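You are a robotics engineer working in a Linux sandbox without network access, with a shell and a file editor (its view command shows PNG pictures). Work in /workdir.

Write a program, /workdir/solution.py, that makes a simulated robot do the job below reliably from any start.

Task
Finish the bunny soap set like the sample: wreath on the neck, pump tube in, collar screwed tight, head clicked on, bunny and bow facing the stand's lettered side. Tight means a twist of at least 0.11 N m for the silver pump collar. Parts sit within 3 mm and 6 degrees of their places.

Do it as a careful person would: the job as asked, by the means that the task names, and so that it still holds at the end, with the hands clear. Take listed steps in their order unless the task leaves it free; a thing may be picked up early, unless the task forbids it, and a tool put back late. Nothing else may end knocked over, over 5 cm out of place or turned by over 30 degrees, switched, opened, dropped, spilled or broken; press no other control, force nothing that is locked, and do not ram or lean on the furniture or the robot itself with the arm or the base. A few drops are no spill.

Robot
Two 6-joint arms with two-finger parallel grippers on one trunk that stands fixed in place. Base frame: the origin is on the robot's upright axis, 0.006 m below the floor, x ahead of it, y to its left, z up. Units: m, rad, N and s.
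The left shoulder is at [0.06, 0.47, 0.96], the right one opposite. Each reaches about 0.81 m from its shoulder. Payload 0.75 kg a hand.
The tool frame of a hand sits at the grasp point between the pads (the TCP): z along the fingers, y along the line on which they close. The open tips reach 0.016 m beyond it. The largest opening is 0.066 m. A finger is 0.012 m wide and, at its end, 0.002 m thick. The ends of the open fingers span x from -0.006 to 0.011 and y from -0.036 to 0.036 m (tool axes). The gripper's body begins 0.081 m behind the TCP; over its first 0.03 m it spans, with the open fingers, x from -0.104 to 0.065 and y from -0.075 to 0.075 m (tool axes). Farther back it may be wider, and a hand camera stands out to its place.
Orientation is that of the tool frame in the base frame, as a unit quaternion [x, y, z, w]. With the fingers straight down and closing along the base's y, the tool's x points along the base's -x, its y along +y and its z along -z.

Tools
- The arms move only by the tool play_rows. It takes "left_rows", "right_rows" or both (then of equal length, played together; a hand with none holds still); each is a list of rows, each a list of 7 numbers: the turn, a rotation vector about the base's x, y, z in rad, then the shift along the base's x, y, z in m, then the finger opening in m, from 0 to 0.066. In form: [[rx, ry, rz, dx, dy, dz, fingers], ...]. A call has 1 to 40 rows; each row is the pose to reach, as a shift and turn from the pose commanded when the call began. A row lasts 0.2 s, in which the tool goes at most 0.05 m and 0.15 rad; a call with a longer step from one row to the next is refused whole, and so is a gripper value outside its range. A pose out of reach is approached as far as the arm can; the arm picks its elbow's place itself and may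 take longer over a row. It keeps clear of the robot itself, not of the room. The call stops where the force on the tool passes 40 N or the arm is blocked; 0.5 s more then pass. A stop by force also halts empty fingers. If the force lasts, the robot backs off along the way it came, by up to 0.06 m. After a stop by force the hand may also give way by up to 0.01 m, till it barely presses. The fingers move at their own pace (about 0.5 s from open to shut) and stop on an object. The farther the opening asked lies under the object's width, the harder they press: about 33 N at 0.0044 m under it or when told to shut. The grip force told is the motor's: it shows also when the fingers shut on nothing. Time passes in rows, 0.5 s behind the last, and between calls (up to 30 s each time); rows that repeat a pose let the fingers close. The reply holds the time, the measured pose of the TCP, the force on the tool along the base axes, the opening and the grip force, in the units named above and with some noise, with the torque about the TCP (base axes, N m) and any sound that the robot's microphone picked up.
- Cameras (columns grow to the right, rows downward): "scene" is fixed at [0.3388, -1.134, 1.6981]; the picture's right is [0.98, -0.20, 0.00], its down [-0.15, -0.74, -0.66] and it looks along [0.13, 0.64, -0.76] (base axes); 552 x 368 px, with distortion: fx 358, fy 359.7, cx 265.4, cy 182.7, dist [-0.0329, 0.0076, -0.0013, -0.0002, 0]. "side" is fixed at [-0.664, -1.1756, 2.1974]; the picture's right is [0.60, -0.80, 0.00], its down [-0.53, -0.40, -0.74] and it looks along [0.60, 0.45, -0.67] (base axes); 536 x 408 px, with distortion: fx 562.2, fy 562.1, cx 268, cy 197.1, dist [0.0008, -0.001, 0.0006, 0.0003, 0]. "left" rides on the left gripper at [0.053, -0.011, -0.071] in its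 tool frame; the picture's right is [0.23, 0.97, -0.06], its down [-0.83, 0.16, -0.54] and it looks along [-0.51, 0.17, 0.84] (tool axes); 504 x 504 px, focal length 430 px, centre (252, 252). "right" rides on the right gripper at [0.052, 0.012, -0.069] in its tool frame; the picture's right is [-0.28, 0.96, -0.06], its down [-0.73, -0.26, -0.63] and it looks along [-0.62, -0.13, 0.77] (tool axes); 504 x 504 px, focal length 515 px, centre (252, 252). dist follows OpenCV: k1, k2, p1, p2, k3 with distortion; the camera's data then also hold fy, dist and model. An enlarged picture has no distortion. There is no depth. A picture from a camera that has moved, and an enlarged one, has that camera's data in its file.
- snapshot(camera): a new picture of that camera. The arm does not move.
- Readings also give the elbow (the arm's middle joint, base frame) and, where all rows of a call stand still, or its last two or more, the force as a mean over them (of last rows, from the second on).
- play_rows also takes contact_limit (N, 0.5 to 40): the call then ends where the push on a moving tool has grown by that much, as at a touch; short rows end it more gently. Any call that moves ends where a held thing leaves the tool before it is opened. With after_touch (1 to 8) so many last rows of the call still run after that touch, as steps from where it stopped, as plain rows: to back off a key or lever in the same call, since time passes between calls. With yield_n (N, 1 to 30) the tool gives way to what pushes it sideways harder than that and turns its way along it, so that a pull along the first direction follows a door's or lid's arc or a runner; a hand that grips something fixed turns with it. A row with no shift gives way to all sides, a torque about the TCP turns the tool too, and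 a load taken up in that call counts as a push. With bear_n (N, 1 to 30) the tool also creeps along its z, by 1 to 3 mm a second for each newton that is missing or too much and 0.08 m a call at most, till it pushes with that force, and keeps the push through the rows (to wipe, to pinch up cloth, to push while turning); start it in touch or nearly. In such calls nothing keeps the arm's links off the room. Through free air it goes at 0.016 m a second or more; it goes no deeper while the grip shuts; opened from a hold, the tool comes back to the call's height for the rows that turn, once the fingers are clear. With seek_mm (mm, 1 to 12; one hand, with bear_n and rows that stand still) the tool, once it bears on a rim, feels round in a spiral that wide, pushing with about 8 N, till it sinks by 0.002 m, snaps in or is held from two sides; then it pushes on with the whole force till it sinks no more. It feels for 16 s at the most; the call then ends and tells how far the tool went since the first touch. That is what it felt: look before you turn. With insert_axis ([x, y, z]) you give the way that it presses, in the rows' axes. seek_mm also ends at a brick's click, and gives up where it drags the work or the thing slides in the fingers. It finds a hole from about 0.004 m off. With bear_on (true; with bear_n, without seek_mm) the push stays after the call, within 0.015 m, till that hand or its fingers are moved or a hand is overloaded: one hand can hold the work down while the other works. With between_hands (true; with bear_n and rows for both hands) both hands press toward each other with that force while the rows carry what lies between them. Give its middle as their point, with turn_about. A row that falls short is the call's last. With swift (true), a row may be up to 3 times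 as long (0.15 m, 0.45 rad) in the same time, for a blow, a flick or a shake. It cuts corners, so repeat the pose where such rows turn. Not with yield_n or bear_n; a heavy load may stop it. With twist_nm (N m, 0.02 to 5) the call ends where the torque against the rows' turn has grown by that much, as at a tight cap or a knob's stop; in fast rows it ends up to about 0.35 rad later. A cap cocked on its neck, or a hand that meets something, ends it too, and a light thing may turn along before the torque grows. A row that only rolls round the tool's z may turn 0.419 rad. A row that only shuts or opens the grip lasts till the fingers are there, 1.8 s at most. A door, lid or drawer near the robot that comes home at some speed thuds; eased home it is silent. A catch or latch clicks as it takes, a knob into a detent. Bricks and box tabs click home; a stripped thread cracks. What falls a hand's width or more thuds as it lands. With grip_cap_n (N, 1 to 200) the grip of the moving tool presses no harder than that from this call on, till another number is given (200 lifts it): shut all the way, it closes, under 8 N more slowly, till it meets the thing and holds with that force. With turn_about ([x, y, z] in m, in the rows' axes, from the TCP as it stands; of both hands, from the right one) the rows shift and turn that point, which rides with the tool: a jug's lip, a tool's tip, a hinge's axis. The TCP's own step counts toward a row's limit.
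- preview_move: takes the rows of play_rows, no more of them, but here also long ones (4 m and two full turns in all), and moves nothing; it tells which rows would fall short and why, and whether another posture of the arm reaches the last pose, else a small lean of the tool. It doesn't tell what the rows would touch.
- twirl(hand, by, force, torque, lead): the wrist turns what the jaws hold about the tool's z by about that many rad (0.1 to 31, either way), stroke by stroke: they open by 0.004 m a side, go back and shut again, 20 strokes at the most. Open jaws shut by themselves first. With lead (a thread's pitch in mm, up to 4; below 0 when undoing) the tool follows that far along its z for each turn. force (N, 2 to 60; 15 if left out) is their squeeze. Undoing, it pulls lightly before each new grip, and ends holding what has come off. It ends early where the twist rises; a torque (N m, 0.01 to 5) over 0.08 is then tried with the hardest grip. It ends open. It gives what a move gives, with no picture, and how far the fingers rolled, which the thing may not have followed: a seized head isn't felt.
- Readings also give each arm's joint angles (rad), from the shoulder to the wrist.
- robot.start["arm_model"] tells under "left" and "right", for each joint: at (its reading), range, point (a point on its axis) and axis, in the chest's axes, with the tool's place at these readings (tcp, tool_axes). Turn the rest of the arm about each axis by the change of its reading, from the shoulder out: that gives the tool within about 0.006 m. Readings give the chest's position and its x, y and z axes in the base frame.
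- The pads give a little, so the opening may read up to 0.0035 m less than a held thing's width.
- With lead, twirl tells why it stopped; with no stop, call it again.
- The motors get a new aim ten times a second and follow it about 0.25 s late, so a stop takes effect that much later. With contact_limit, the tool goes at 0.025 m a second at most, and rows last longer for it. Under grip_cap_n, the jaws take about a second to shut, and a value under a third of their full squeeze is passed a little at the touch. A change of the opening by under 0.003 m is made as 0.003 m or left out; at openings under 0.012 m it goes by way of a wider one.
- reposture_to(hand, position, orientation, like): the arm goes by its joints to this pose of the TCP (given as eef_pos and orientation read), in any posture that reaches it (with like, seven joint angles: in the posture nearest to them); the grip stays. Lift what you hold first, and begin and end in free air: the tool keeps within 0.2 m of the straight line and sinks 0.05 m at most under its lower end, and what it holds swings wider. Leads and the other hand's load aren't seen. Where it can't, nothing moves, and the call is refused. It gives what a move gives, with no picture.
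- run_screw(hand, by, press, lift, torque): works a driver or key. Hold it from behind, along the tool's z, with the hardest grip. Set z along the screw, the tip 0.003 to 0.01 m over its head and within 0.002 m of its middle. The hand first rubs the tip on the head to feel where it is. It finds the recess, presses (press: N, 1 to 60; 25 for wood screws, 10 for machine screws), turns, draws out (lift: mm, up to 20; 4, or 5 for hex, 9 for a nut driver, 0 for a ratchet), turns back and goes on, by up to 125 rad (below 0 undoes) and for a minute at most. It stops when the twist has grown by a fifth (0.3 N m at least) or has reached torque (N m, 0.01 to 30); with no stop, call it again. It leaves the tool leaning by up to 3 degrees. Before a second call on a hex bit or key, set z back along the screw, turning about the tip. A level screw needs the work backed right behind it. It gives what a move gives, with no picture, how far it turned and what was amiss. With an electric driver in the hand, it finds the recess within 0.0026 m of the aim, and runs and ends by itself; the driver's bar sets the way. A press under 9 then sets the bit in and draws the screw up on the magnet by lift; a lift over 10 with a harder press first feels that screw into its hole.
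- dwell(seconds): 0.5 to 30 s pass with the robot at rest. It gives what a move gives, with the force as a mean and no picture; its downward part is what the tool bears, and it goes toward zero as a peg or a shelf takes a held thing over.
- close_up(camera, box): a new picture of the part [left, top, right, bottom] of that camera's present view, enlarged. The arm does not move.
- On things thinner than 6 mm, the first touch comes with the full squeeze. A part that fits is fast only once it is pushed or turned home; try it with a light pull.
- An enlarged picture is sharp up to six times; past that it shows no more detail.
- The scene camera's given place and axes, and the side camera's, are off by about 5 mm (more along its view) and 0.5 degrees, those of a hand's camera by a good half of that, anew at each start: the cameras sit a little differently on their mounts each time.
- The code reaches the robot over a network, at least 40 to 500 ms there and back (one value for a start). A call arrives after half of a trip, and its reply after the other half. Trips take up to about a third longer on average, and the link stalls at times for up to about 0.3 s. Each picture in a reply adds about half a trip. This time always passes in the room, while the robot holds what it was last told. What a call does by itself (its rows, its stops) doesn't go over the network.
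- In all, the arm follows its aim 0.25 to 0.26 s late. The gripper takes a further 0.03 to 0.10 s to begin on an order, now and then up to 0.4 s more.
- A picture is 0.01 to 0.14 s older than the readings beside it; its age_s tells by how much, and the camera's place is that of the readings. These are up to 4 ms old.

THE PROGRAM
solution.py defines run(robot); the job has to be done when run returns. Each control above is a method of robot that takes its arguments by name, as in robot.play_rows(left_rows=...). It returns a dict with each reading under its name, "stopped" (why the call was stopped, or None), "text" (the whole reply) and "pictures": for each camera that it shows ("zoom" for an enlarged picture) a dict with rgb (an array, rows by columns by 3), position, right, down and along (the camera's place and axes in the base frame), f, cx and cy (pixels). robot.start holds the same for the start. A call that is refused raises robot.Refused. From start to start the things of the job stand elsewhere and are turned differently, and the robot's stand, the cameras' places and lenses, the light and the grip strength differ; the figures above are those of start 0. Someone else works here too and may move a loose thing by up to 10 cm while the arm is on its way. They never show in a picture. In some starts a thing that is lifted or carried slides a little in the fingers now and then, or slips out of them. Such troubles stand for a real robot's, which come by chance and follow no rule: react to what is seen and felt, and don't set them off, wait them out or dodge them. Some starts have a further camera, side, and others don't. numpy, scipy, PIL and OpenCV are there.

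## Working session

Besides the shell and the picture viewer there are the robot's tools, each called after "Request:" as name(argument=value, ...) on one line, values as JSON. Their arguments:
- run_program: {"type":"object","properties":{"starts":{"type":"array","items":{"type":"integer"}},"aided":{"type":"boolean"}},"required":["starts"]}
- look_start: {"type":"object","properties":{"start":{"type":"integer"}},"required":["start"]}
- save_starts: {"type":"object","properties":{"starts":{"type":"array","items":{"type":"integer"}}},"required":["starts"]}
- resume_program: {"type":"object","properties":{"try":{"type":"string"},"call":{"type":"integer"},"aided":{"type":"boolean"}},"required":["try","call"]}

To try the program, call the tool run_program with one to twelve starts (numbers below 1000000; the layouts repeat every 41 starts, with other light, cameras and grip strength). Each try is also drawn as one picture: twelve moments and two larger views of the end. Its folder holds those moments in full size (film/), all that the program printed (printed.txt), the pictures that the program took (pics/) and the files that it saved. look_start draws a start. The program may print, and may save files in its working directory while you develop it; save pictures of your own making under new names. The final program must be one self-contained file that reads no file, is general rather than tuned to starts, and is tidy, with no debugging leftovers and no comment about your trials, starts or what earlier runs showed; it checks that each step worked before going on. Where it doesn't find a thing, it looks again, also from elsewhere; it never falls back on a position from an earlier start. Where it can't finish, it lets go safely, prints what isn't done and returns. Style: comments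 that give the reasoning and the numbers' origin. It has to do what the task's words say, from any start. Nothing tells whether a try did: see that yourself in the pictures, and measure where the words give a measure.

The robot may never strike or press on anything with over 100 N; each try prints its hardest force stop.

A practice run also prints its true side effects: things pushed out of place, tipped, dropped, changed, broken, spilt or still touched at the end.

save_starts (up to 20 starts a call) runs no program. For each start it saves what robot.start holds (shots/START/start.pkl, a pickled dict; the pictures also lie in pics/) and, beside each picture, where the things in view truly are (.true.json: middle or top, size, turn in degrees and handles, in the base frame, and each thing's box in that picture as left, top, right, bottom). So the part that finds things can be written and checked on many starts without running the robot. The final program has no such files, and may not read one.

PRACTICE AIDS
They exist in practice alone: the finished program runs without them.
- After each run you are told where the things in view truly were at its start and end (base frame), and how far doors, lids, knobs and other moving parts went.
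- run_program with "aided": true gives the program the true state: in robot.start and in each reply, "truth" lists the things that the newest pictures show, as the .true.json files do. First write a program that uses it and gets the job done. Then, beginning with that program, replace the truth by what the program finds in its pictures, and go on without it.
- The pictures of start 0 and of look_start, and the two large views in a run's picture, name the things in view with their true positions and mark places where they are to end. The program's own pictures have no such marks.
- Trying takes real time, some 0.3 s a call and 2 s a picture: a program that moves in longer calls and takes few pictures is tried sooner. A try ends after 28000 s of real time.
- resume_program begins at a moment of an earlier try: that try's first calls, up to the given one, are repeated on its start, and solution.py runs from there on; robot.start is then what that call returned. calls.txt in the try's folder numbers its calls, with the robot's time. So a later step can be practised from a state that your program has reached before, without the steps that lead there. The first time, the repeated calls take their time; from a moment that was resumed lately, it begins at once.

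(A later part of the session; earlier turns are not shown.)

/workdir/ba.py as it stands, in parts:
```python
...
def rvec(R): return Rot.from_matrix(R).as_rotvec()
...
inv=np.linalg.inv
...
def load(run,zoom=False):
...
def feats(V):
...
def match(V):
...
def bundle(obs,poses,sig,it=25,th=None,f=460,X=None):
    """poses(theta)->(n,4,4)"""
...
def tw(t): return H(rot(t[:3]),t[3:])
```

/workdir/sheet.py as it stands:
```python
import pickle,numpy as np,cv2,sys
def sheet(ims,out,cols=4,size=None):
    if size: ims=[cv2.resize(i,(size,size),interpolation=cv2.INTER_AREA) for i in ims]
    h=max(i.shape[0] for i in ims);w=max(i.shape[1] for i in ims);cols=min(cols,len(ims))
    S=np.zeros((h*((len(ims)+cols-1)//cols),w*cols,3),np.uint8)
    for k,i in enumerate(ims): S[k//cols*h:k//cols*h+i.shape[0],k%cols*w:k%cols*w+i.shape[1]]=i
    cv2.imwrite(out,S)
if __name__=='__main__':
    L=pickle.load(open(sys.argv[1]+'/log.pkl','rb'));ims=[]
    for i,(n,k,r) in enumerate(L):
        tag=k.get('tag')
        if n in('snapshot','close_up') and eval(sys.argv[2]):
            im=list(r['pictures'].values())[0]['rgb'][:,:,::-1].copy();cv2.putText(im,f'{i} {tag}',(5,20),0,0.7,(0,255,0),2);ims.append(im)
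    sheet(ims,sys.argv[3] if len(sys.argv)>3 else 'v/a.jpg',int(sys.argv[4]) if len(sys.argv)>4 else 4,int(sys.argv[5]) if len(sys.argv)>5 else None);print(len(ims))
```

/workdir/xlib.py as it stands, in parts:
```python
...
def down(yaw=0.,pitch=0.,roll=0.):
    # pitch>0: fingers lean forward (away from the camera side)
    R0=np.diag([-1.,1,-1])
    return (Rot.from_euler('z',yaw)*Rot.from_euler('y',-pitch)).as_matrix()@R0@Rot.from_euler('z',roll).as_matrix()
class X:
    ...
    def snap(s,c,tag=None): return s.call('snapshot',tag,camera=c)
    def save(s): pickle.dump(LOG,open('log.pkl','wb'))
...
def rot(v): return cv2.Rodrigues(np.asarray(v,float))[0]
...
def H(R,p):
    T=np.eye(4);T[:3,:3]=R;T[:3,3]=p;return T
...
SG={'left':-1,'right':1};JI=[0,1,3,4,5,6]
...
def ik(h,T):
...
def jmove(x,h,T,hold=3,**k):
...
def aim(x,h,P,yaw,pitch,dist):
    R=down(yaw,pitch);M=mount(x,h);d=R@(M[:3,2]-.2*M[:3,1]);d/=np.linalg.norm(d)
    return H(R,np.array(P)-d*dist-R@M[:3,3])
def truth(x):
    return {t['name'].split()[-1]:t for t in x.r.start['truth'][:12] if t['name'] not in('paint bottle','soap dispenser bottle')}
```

View /workdir/v/a.jpg

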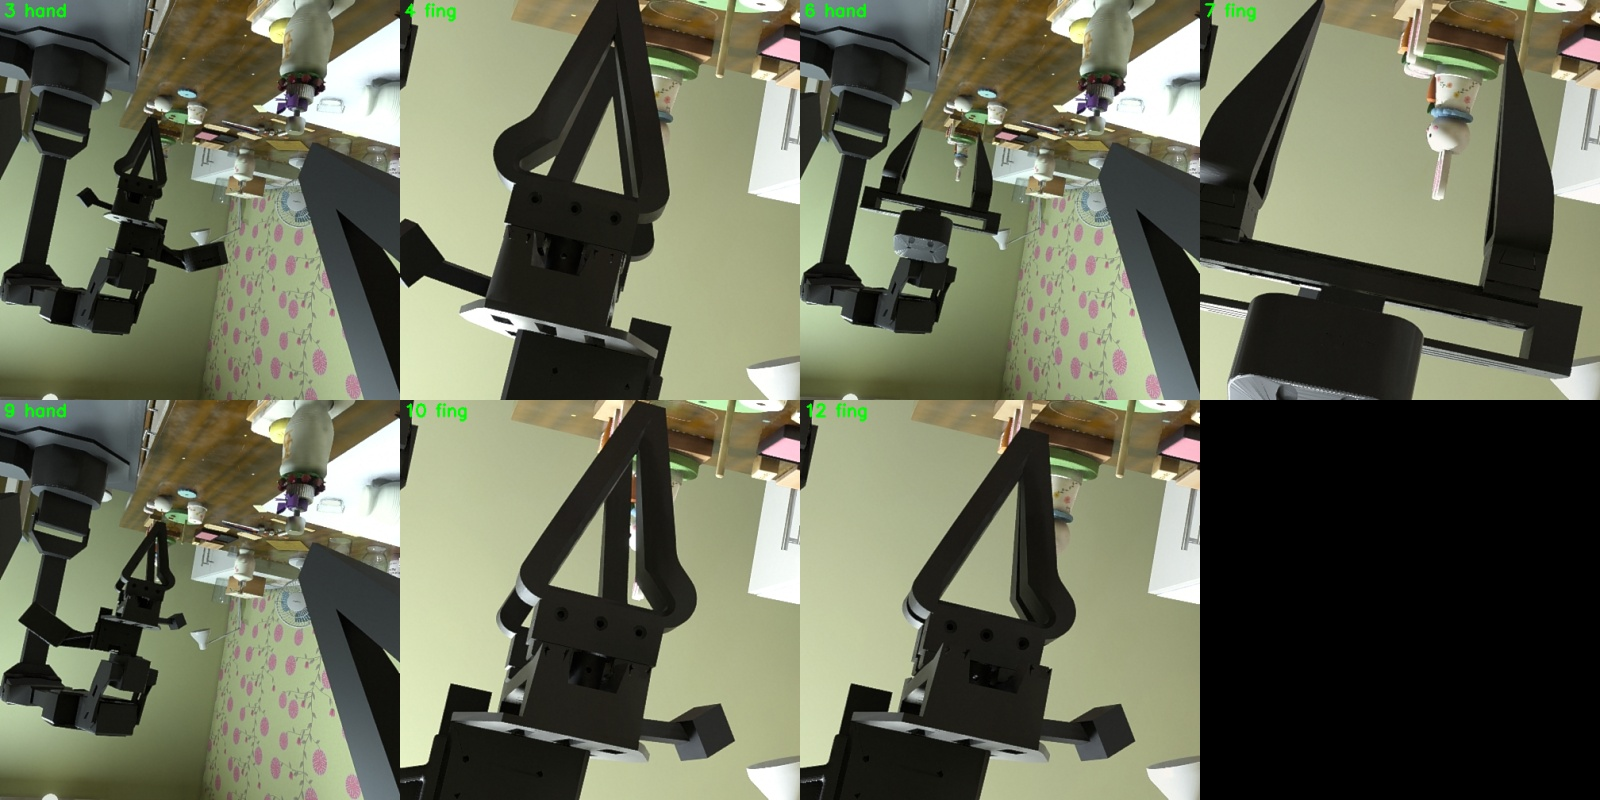

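View /workdir/v/b.jpg

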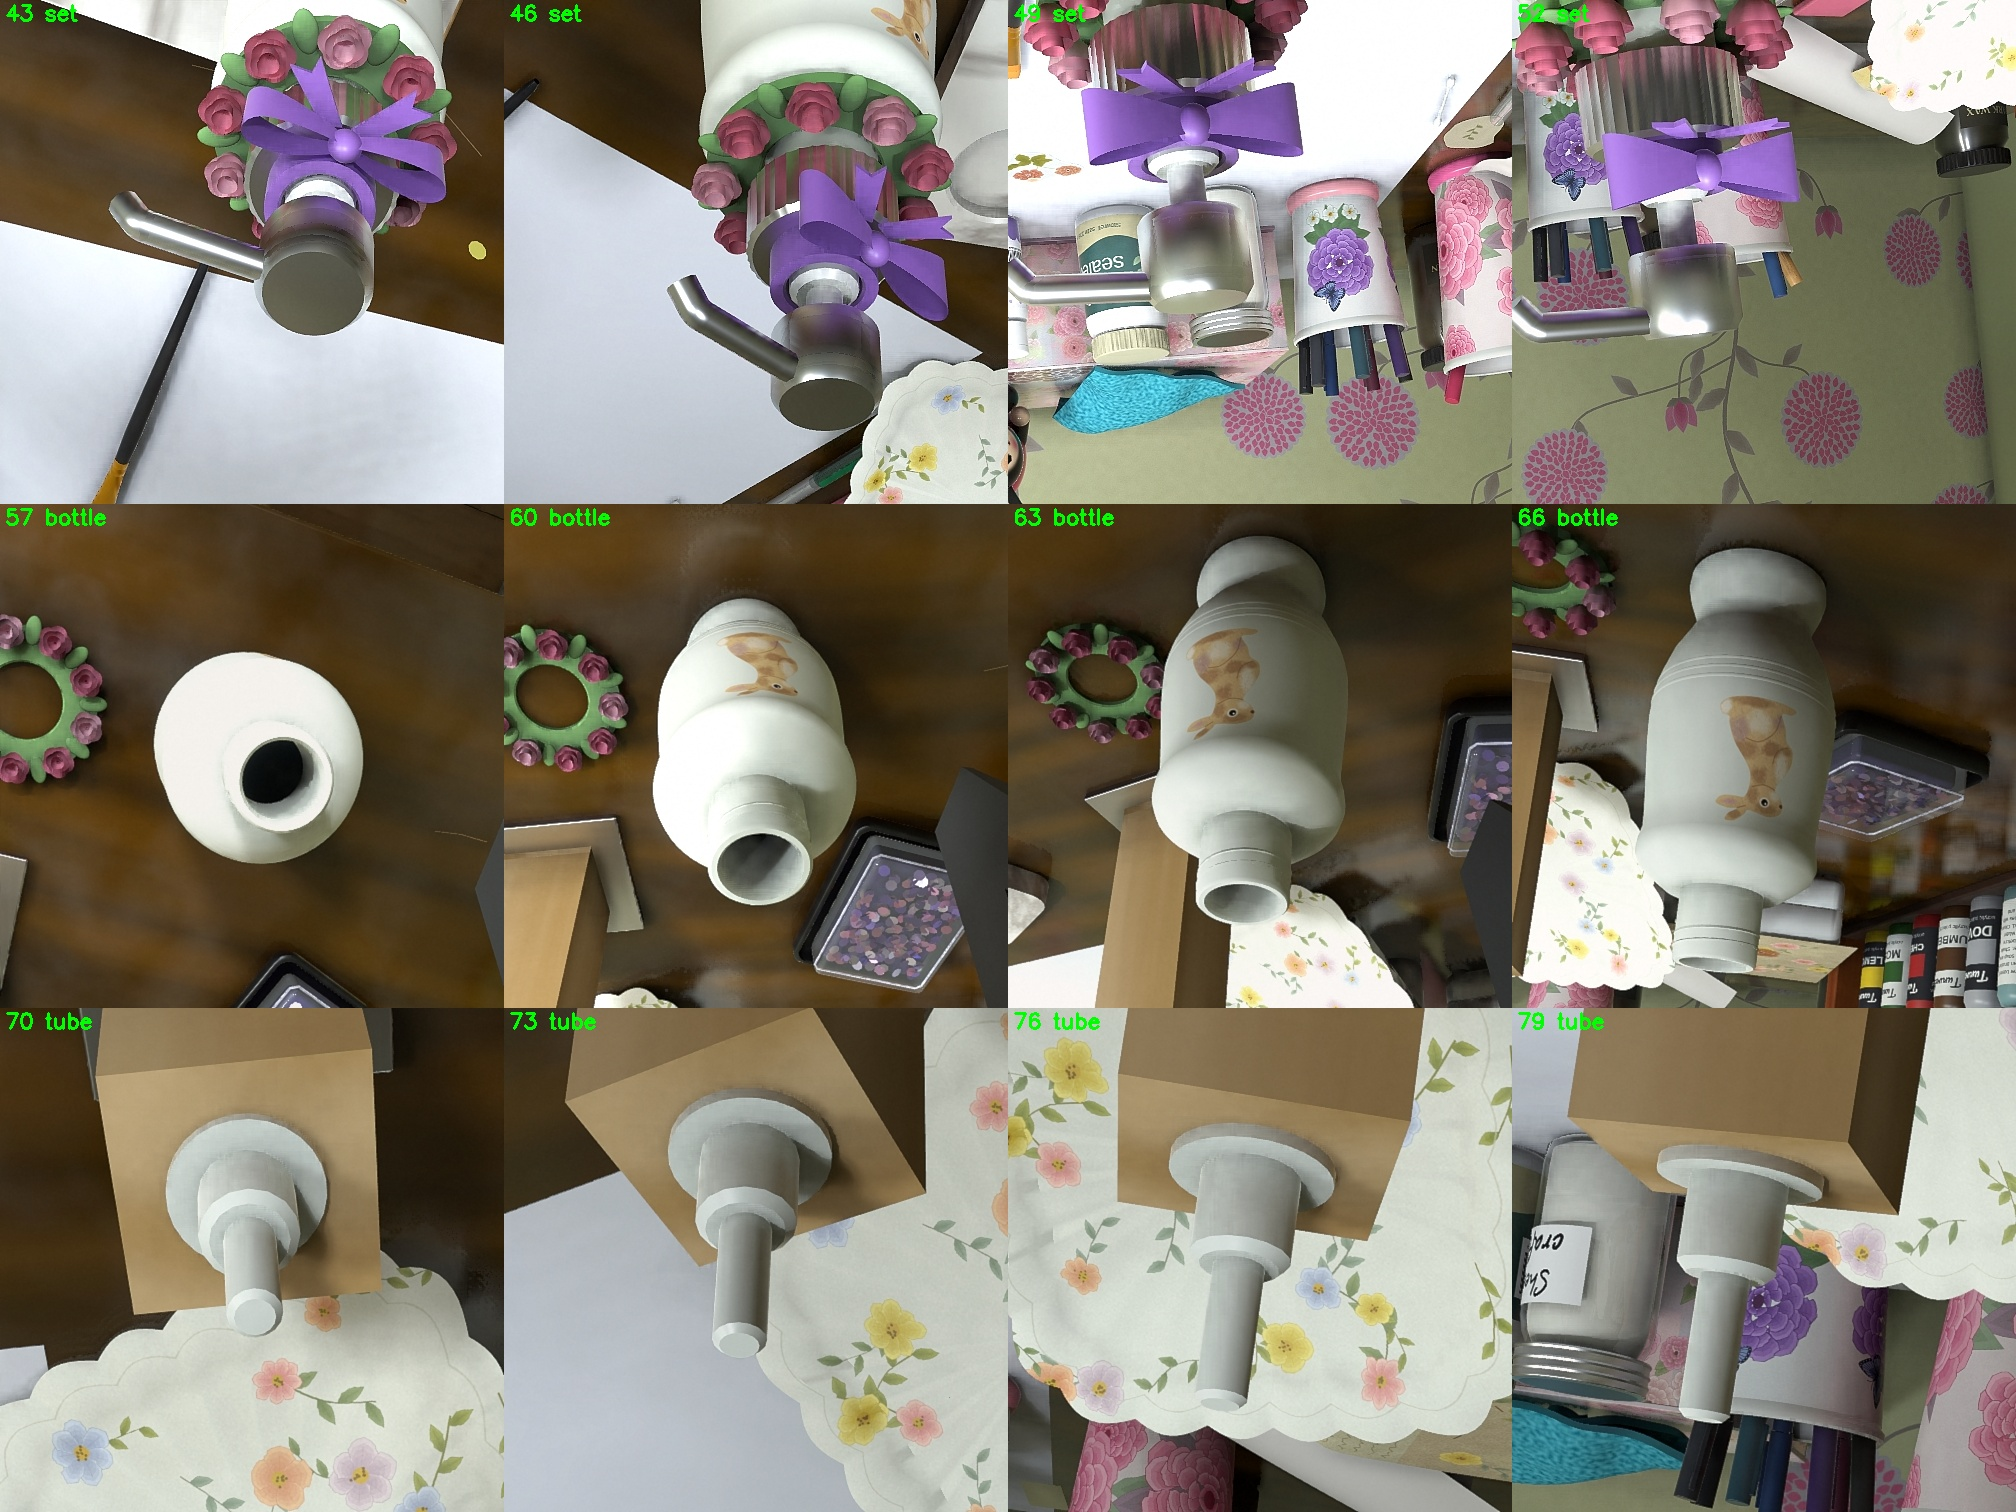

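```bash
cd /workdir; python3 sheet.py runs/004_start14 "n=='close_up' and tag in('collar','head','stand','wreath','bow','soap')" v/b.jpg 5 400
```

```text
15
```

View /workdir/v/b.jpg

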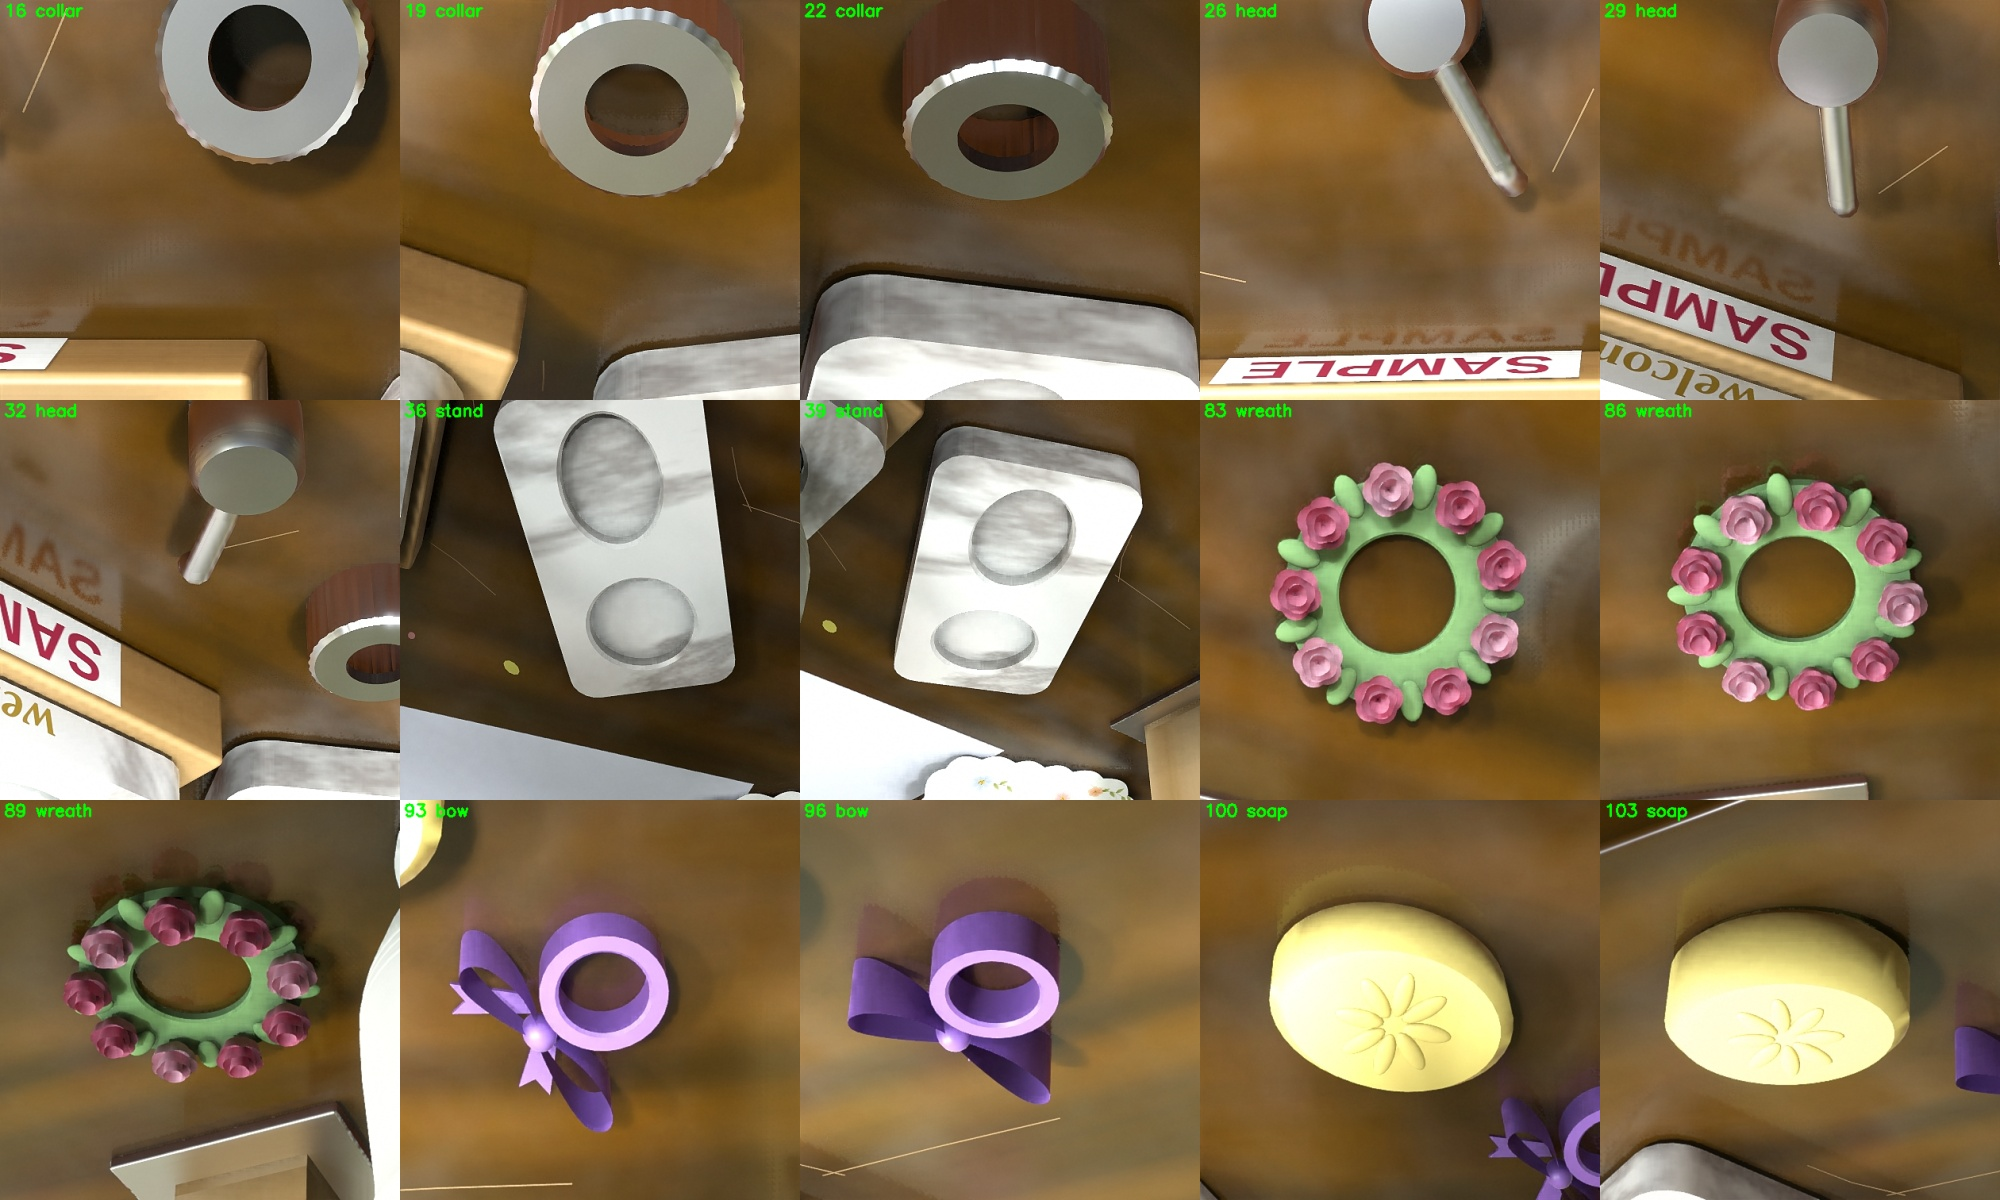

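```bash
cd /workdir; cat > e3.py <<'E'
def run(robot):
    x=X(robot);tr=truth(x);rng=np.random.default_rng(1)
    try:
        for h,o in(('right','left'),('left','right')):
            jmove(x,o,H(down(0,0),[0.2,-0.42*SG[o],1.1]))
            n=0
            while n<32:
                P=np.array(tr['stand']['centre'])*[1,0,1]+[rng.uniform(-.08,.03),rng.uniform(-.02,.15)*-SG[h],0]
                T=aim(x,h,P,SG[h]*.5+rng.uniform(-1.5,1.5),rng.uniform(-.3,.5),rng.uniform(.28,.42))
                T[:3,:3]=rot([rng.normal()*.12,rng.normal()*.12,0])@T[:3,:3]
                q=ik(h,T)
                if q is None or q[4]<.4 or T[2,3]<(1.01 if h=='right' else .97) or T[1,3]>.33 or T[0,3]>.5: continue
                jmove(x,h,T,hold=4);x.snap(h);n+=1
    finally: x.save()
E
cat xlib.py e3.py > solution.py
```

```text
(no output)
```

Request:
run_program(starts=[14,13,10], aided=true)

```text
start 14: the program ran to its end; ended at 208 s after 130 calls; force stops 0; side effects: none; picture: runs/005_start14/film.png
truly, at the start (base frame, m): marble soap stand middle [0.418, -0.055, 0.761], turned -157.0 degrees; small bunny bottle middle [0.355, 0.23, 0.82], turned -104.0 degrees; paper rose wreath middle [0.359, 0.148, 0.758], turned -80.0 degrees; white pump tube middle [0.456, 0.119, 0.84], turned -165.0 degrees; purple satin bow middle [0.349, 0.06, 0.759], turned 28.0 degrees; oval guest soap middle [0.296, 0.015, 0.763], turned 66.0 degrees; silver pump collar middle [0.299, -0.127, 0.761], turned 4.0 degrees; silver pump head middle [0.279, -0.19, 0.762], turned 19.0 degrees; tall pump holder middle [0.456, 0.119, 0.817], turned -94.0 degrees; sample soap set middle [0.386, -0.223, 0.861], turned -98.0 degrees; sealed sequin box middle [0.501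, 0.286, 0.768], turned -117.0 degrees; black plastic tray middle [0.501, 0.286, 0.758], turned -117.0 degrees; scalloped paper plate middle [0.62, 0.106, 0.801], turned -71.0 degrees; wrapped napkin pack middle [0.647, 0.113, 0.798], turned -70.0 degrees; glitter jar lid middle [0.481, 0.451, 0.864], turned -133.0 degrees; marble paperweight middle [0.68, 0.145, 0.776], turned -95.0 degrees
truly, at the end (base frame, m): marble soap stand middle [0.418, -0.055, 0.761], turned -157.0 degrees; small bunny bottle middle [0.355, 0.23, 0.82], turned -104.0 degrees; paper rose wreath middle [0.359, 0.148, 0.758], turned -80.0 degrees; white pump tube middle [0.456, 0.119, 0.84], turned -165.0 degrees; purple satin bow middle [0.349, 0.06, 0.759], turned 28.0 degrees; oval guest soap middle [0.296, 0.015, 0.763], turned 66.0 degrees; silver pump collar middle [0.299, -0.127, 0.761], turned 4.0 degrees; silver pump head middle [0.279, -0.19, 0.762], turned 19.0 degrees; tall pump holder middle [0.456, 0.119, 0.817], turned -94.0 degrees; sample soap set middle [0.386, -0.223, 0.861], turned -98.0 degrees; sealed sequin box middle [0.501, 0.286, 0.768], turned -117.0 degrees; black plastic tray middle [0.501, 0.286, 0.758], turned -117.0 degrees; scalloped paper plate middle [0.62, 0.106, 0.801], turned -71.0 degrees; wrapped napkin pack middle [0.647, 0.113, 0.798], turned -70.0 degrees; glitter jar lid middle [0.481, 0.451, 0.864], turned -133.0 degrees; marble paperweight middle [0.68, 0.145, 0.776], turned -95.0 degrees
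STOP stopped in row 11 (left hand): the arm was blocked (upper arm on something outside); the commanded pose is now the measured one

start 13: the program ran to its end; ended at 222 s after 130 calls; force stops 0; side effects: none; picture: runs/005_start13/film.png
truly, at the start (base frame, m): marble soap stand middle [0.42, -0.046, 0.765], turned -151.0 degrees; small bunny bottle middle [0.393, 0.101, 0.819], turned 38.0 degrees; paper rose wreath middle [0.292, 0.118, 0.763], turned -147.0 degrees; white pump tube middle [0.341, 0.226, 0.837], turned 179.0 degrees; purple satin bow middle [0.282, 0.043, 0.764], turned -13.0 degrees; oval guest soap middle [0.274, -0.263, 0.767], turned -90.0 degrees; silver pump collar middle [0.228, 0.069, 0.765], turned 33.0 degrees; silver pump head middle [0.287, -0.102, 0.766], turned -59.0 degrees; tall pump holder middle [0.341, 0.226, 0.816], turned -97.0 degrees; sample soap set middle [0.357, -0.211, 0.856], turned -92.0 degrees; sealed sequin box middle [0.453, 0.281, 0.772], turned -70.0 degrees; glitter jar lid middle [0.384, 0.448, 0.878], turned -129.0 degrees; black plastic tray middle [0.453, 0.281, 0.763], turned -70.0 degrees; scalloped paper plate middle [0.545, 0.122, 0.806], turned -68.0 degrees; wrapped napkin pack middle [0.571, 0.13, 0.803], turned -67.0 degrees; paint bottle cap middle [0.53, 0.446, 0.991], turned -22.0 degrees
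truly, at the end (base frame, m): marble soap stand middle [0.42, -0.046, 0.765], turned -151.0 degrees; small bunny bottle middle [0.393, 0.101, 0.819], turned 38.0 degrees; paper rose wreath middle [0.292, 0.118, 0.763], turned -147.0 degrees; white pump tube middle [0.341, 0.226, 0.837], turned 179.0 degrees; purple satin bow middle [0.282, 0.043, 0.764], turned -13.0 degrees; oval guest soap middle [0.274, -0.263, 0.767], turned -90.0 degrees; silver pump collar middle [0.228, 0.069, 0.765], turned 33.0 degrees; silver pump head middle [0.287, -0.102, 0.766], turned -59.0 degrees; tall pump holder middle [0.341, 0.226, 0.816], turned -97.0 degrees; sample soap set middle [0.357, -0.211, 0.856], turned -92.0 degrees; scalloped paper plate middle [0.545, 0.122, 0.806], turned -68.0 degrees; sealed sequin box middle [0.453, 0.281, 0.772], turned -70.0 degrees; black plastic tray middle [0.453, 0.281, 0.763], turned -70.0 degrees; wrapped napkin pack middle [0.571, 0.13, 0.803], turned -67.0 degrees

start 10: the program ran to its end; ended at 210 s after 130 calls; force stops 0; side effects: none; picture: runs/005_start10/film.png
truly, at the start (base frame, m): marble soap stand middle [0.443, -0.016, 0.763], turned -85.0 degrees; small bunny bottle middle [0.396, 0.236, 0.816], turned -91.0 degrees; paper rose wreath middle [0.325, 0.152, 0.76], turned -143.0 degrees; white pump tube middle [0.421, 0.138, 0.834], turned -80.0 degrees; purple satin bow middle [0.304, 0.069, 0.761], turned 98.0 degrees; oval guest soap middle [0.345, 0.017, 0.765], turned -75.0 degrees; silver pump collar middle [0.323, -0.123, 0.763], turned 24.0 degrees; silver pump head middle [0.322, -0.036, 0.764], turned -167.0 degrees; tall pump holder middle [0.421, 0.138, 0.813], turned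 -71.0 degrees; sample soap set middle [0.443, -0.22, 0.853], turned -73.0 degrees; scalloped paper plate middle [0.628, 0.139, 0.802], turned -65.0 degrees; glitter jar lid middle [0.47, 0.469, 0.876], turned -100.0 degrees; sealed sequin box middle [0.55, 0.339, 0.77], turned -71.0 degrees; wrapped napkin pack middle [0.66, 0.153, 0.803], turned -65.0 degrees; black plastic tray middle [0.55, 0.339, 0.761], turned -71.0 degrees; glitter jar middle [0.47, 0.469, 0.817], turned -100.0 degrees
truly, at the end (base frame, m): marble soap stand middle [0.443, -0.016, 0.763], turned -85.0 degrees; small bunny bottle middle [0.396, 0.236, 0.816], turned -91.0 degrees; paper rose wreath middle [0.325, 0.152, 0.76], turned -143.0 degrees; white pump tube middle [0.421, 0.138, 0.834], turned -80.0 degrees; purple satin bow middle [0.304, 0.069, 0.761], turned 98.0 degrees; oval guest soap middle [0.345, 0.017, 0.765], turned -75.0 degrees; silver pump collar middle [0.323, -0.123, 0.763], turned 24.0 degrees; silver pump head middle [0.322, -0.036, 0.764], turned -167.0 degrees; tall pump holder middle [0.421, 0.138, 0.813], turned -71.0 degrees; sample soap set middle [0.443, -0.22, 0.853], turned -73.0 degrees
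```

```bash
cd /workdir; cat > a4.py <<'E'
from ba import *
import sys
from scipy.optimize import least_squares
np.set_printoptions(precision=1,suppress=True,linewidth=200)
run=sys.argv[1]
L,V,kin=load(run)
for i,(n,k,r) in enumerate(L):
    if r.get('stopped'): print(i,r['left_joint angles'],r['left_elbow'],r['left_eef_pos'])
print('max elbow y',max((r['left_elbow'][1],r['left_elbow']) for n,k,r in L if 'left_elbow' in r))
t=time.time();feats(V);obs=match(V)
T0=np.array([v['T'] for v in V])
def free(th): return np.array([T@tw(t) for T,t in zip(T0,th.reshape(-1,6))])
th,X,e,sd=bundle(obs,free,np.tile([.06]*3+[.012]*3,len(V)),it=25);print('free',len(obs),np.percentile(e,[50,75,90]))
Ts=free(th);good=np.bincount(obs[e<1,1].astype(int),minlength=len(V))>25
# anchors: outlines of simple things against their boxes
a=np.linspace(0,2*np.pi,90);A=[]
for i,v in enumerate(V):
    if not good[i]: continue
    for t in v['truth']:
        if 'box' not in t: continue
        n=t['name'].split()[-1];s=np.array(t['size'])/2;c=np.array(t['centre']);R=rot([0,0,np.radians(t['yaw'])])
        ring=lambda k,z:np.c_[k*s[0]*np.cos(a),k*s[1]*np.sin(a),z*s[2]+0*a]
        if n=='collar': P=np.r_[ring(1,-1),ring(1,.85)]
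        elif n=='soap': P=np.r_[ring(1,-.6),ring(1,.6),ring(.9,1),ring(.9,-1)]
        elif t['name']=='small bunny bottle': P=np.r_[ring(.62,-.95),ring(.405,1),ring(1,-.2),ring(.88,.5)]
        elif n=='stand': r=.011;P=np.concatenate([np.c_[np.sign(np.cos(a))*(s[0]-r)+r*np.cos(a),np.sign(np.sin(a))*(s[1]-r)+r*np.sin(a),z+0*a] for z in(-s[2],s[2])])
        else: continue
        A.append((i,P@R.T+c,np.array(t['box'])))
c0=np.array([.4,0,.8])
def sim(x,T): 
    R=rot(x[:3]);return H(R@T[:3,:3],R@(T[:3,3]-c0)*(1+x[6])+c0+x[3:6])
def res(x):
    o=[]
    for i,P,b in A:
        T=sim(x,Ts[i]);c=(P-T[:3,3])@T[:3,:3];u=V[i]['p']['f']*c[:,:2]/c[:,2:]+252;o.append(np.r_[u.min(0),u.max(0)]-b+x[7]*np.array([1,1,-1,-1])+x[8])
    return np.concatenate(o)
x=np.zeros(9)
for fs in(10,3,1): x=least_squares(res,x,loss='cauchy',f_scale=fs,x_scale='jac').x
print('sim',x*1e3,np.percentile(abs(res(x)),[50,75]))
out=[]
for v,T,g in zip(V,Ts,good):
    if g: out.append(dict({k:v[k] for k in('i','h','T','q','dq','tool','F')},true=sim(x,T)))
pickle.dump((out,kin),open(run+'/poses.pkl','wb'))
E
for s in 14 13; do python3 a4.py runs/005_start$s & done; wait; python3 a4.py runs/005_start10
cat > a5.py <<'E'
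from ba import *
import sys
np.set_printoptions(precision=1,suppress=True,linewidth=200)
V,kin=pickle.load(open(sys.argv[1]+'/poses.pkl','rb'))
for h in('left','right'):
  for v in sorted([v for v in V if v['h']==h],key=lambda v:v['q'][5])[::2]:
    D=v['true']@inv(v['T']);tt=D@v['tool'];az=v['q'][0]*(1 if h=='right' else -1);Z=rot([0,0,-az])
    print(h[0],v['q'],'rot(arm frame)',Z@rvec(D[:3,:3])*1e3,'tcp',Z@(tt[:3,3]-v['tool'][:3,3])*1e3,'wrist',Z@((tt-v['tool'])@[0,0,-.2,1])[:3]*1e3,v['dq'].astype(int))
E
python3 a5.py runs/005_start14
```

```text
111 [1.499, -0.545, 0.0, 2.468, -0.62, 0.867, 1.127] [0.053, 0.5739, 1.247] [0.1665, 0.2213, 0.9831]
max elbow y (0.5739, [0.053, 0.5739, 1.247])
free 16068 [0.3 0.6 1.6]
max elbow y (0.515, [-0.074, 0.515, 1.231])
free 18088 [0.3 0.6 1.7]
max elbow y (0.5177, [-0.0732, 0.5177, 1.231])
free 17007 [0.4 0.8 1.8]Traceback (most recent call last):
  File "/workdir/a4.py", line 38, in <module>
    for fs in(10,3,1): x=least_squares(res,x,loss='cauchy',f_scale=fs,x_scale='jac').x
                         ~~~~~~~~~~~~~^^^^^^^^^^^^^^^^^^^^^^^^^^^^^^^^^^^^^^^^^^^^^^
    return func(*args, **kwargs)
    vector_fun = VectorFunction(
        fun_wrapped,
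    ...<6 lines>...
        workers=workers
    )
    self._update_fun()
    ~~~~~~~~~~~~~~~~^^
    self.f = self.fun_wrapped(xp_copy(self.x))
             ~~~~~~~~~~~~~~~~^^^^^^^^^^^^^^^^^
    return np.atleast_1d(self.fun(x))
                         ~~~~~~~~^^^
    return self.f(x, *self.args, **self.kwargs)
           ~~~~~~^^^^^^^^^^^^^^^^^^^^^^^^^^^^^^
  File "/workdir/a4.py", line 36, in res
    return np.concatenate(o)
           ~~~~~~~~~~~~~~^^^
ValueError: need at least one array to concatenate
Traceback (most recent call last):
  File "/workdir/a4.py", line 38, in <module>
    for fs in(10,3,1): x=least_squares(res,x,loss='cauchy',f_scale=fs,x_scale='jac').x
                         ~~~~~~~~~~~~~^^^^^^^^^^^^^^^^^^^^^^^^^^^^^^^^^^^^^^^^^^^^^^
  File "/workdir/a4.py", line 36, in res
    return np.concatenate(o)
           ~~~~~~~~~~~~~~^^^
ValueError: need at least one array to concatenate
Traceback (most recent call last):
  File "/workdir/a4.py", line 38, in <module>
    for fs in(10,3,1): x=least_squares(res,x,loss='cauchy',f_scale=fs,x_scale='jac').x
                         ~~~~~~~~~~~~~^^^^^^^^^^^^^^^^^^^^^^^^^^^^^^^^^^^^^^^^^^^^^^
  File "/workdir/a4.py", line 36, in res
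    return np.concatenate(o)
           ~~~~~~~~~~~~~~^^^
ValueError: need at least one array to concatenate
Traceback (most recent call last):
  File "/workdir/a5.py", line 4, in <module>
    V,kin=pickle.load(open(sys.argv[1]+'/poses.pkl','rb'))
                      ~~~~^^^^^^^^^^^^^^^^^^^^^^^^^^^^^^^
FileNotFoundError: [Errno 2] No such file or directory: 'runs/005_start14/poses.pkl'
```

```bash
cd /workdir
python3 - <<'E'
import json,glob,numpy as np
T={}
for s in range(20):
    T[s]={}
    for f in glob.glob(f'shots/{s}/pics/*.true.json'):
        for t in json.load(open(f))['things']: T[s][t['name']]=t
names=["marble soap stand","small bunny bottle","paper rose wreath","white pump tube","purple satin bow","oval guest soap","silver pump collar","silver pump head","tall pump holder","sample soap set"]
A=np.array([np.concatenate([T[s][n]['size'] for n in names]) for s in range(20)])*1e3
u,sv,vt=np.linalg.svd(A,full_matrices=False);b=vt[0]/vt[0][0]*140;sc=A@b/(b@b)
print(np.round(sc,4),np.abs(A-np.outer(sc,b)).max())
for n,r in zip(names,b.reshape(-1,3)): print(n,np.round(r,2))
print([round(np.mean([T[s][n]['foot_top_z'][1]-sc[s]*b.reshape(-1,3)[i,2]/1e3 for i,n in enumerate(names) if 'tube' not in n]),4) for s in range(20)])
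print(np.mean([(T[s]['white pump tube']['foot_top_z'][1]-T[s]['tall pump holder']['foot_top_z'][1])/sc[s] for s in range(20) if s!=11]))
E
python3 - <<'E'
import pickle,cv2,numpy as np
from sheet import sheet
L=pickle.load(open('/workdir/runs/004_start14/log.pkl','rb'))
ims=[]
for i in (66,79,52,93):
    im=cv2.resize(L[i][2]['pictures']['zoom']['rgb'][:,:,::-1],None,fx=1.5,fy=1.5,interpolation=cv2.INTER_CUBIC);ims.append(im)
sheet(ims,'/workdir/v/a.jpg',2)
d=pickle.load(open('/workdir/shots/11/start.pkl','rb'))
cv2.imwrite('/workdir/v/b.jpg',cv2.resize(d['pictures']['left']['rgb'][215:400,100:230,::-1],None,fx=4,fy=4,interpolation=cv2.INTER_CUBIC))
E
```

```text
[0.9352 0.9957 1.0468 0.927  1.0588 1.0795 1.0004 1.0147 0.9552 1.0147
 0.9701 0.9421 0.9403 0.9854 1.0795 0.9743 0.9552 1.0264 0.9545 1.0431] 0.5762467492679662
marble soap stand [140.    76.03  15.98]
small bunny bottle [ 58.39  58.39 125.88]
paper rose wreath [59.   59.   10.91]
white pump tube [ 24.37  23.77 150.86]
purple satin bow [40.   29.25 12.97]
oval guest soap [50.   35.43 20.05]
silver pump collar [33.57 32.71 15.98]
silver pump head [51.47 21.86 17.84]
tall pump holder [ 67.99  67.99 119.95]
sample soap set [149.91  84.98 200.97]
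[np.float64(0.7654), np.float64(0.7679), np.float64(0.7583), np.float64(0.763), np.float64(0.7573), np.float64(0.7686), np.float64(0.761), np.float64(0.7686), np.float64(0.7576), np.float64(0.7549), np.float64(0.7551), np.float64(0.7673), np.float64(0.764), np.float64(0.7572), np.float64(0.7521), np.float64(0.7524), np.float64(0.7511), np.float64(0.7658), np.float64(0.76), np.float64(0.7671)]
0.036920789556692396
```

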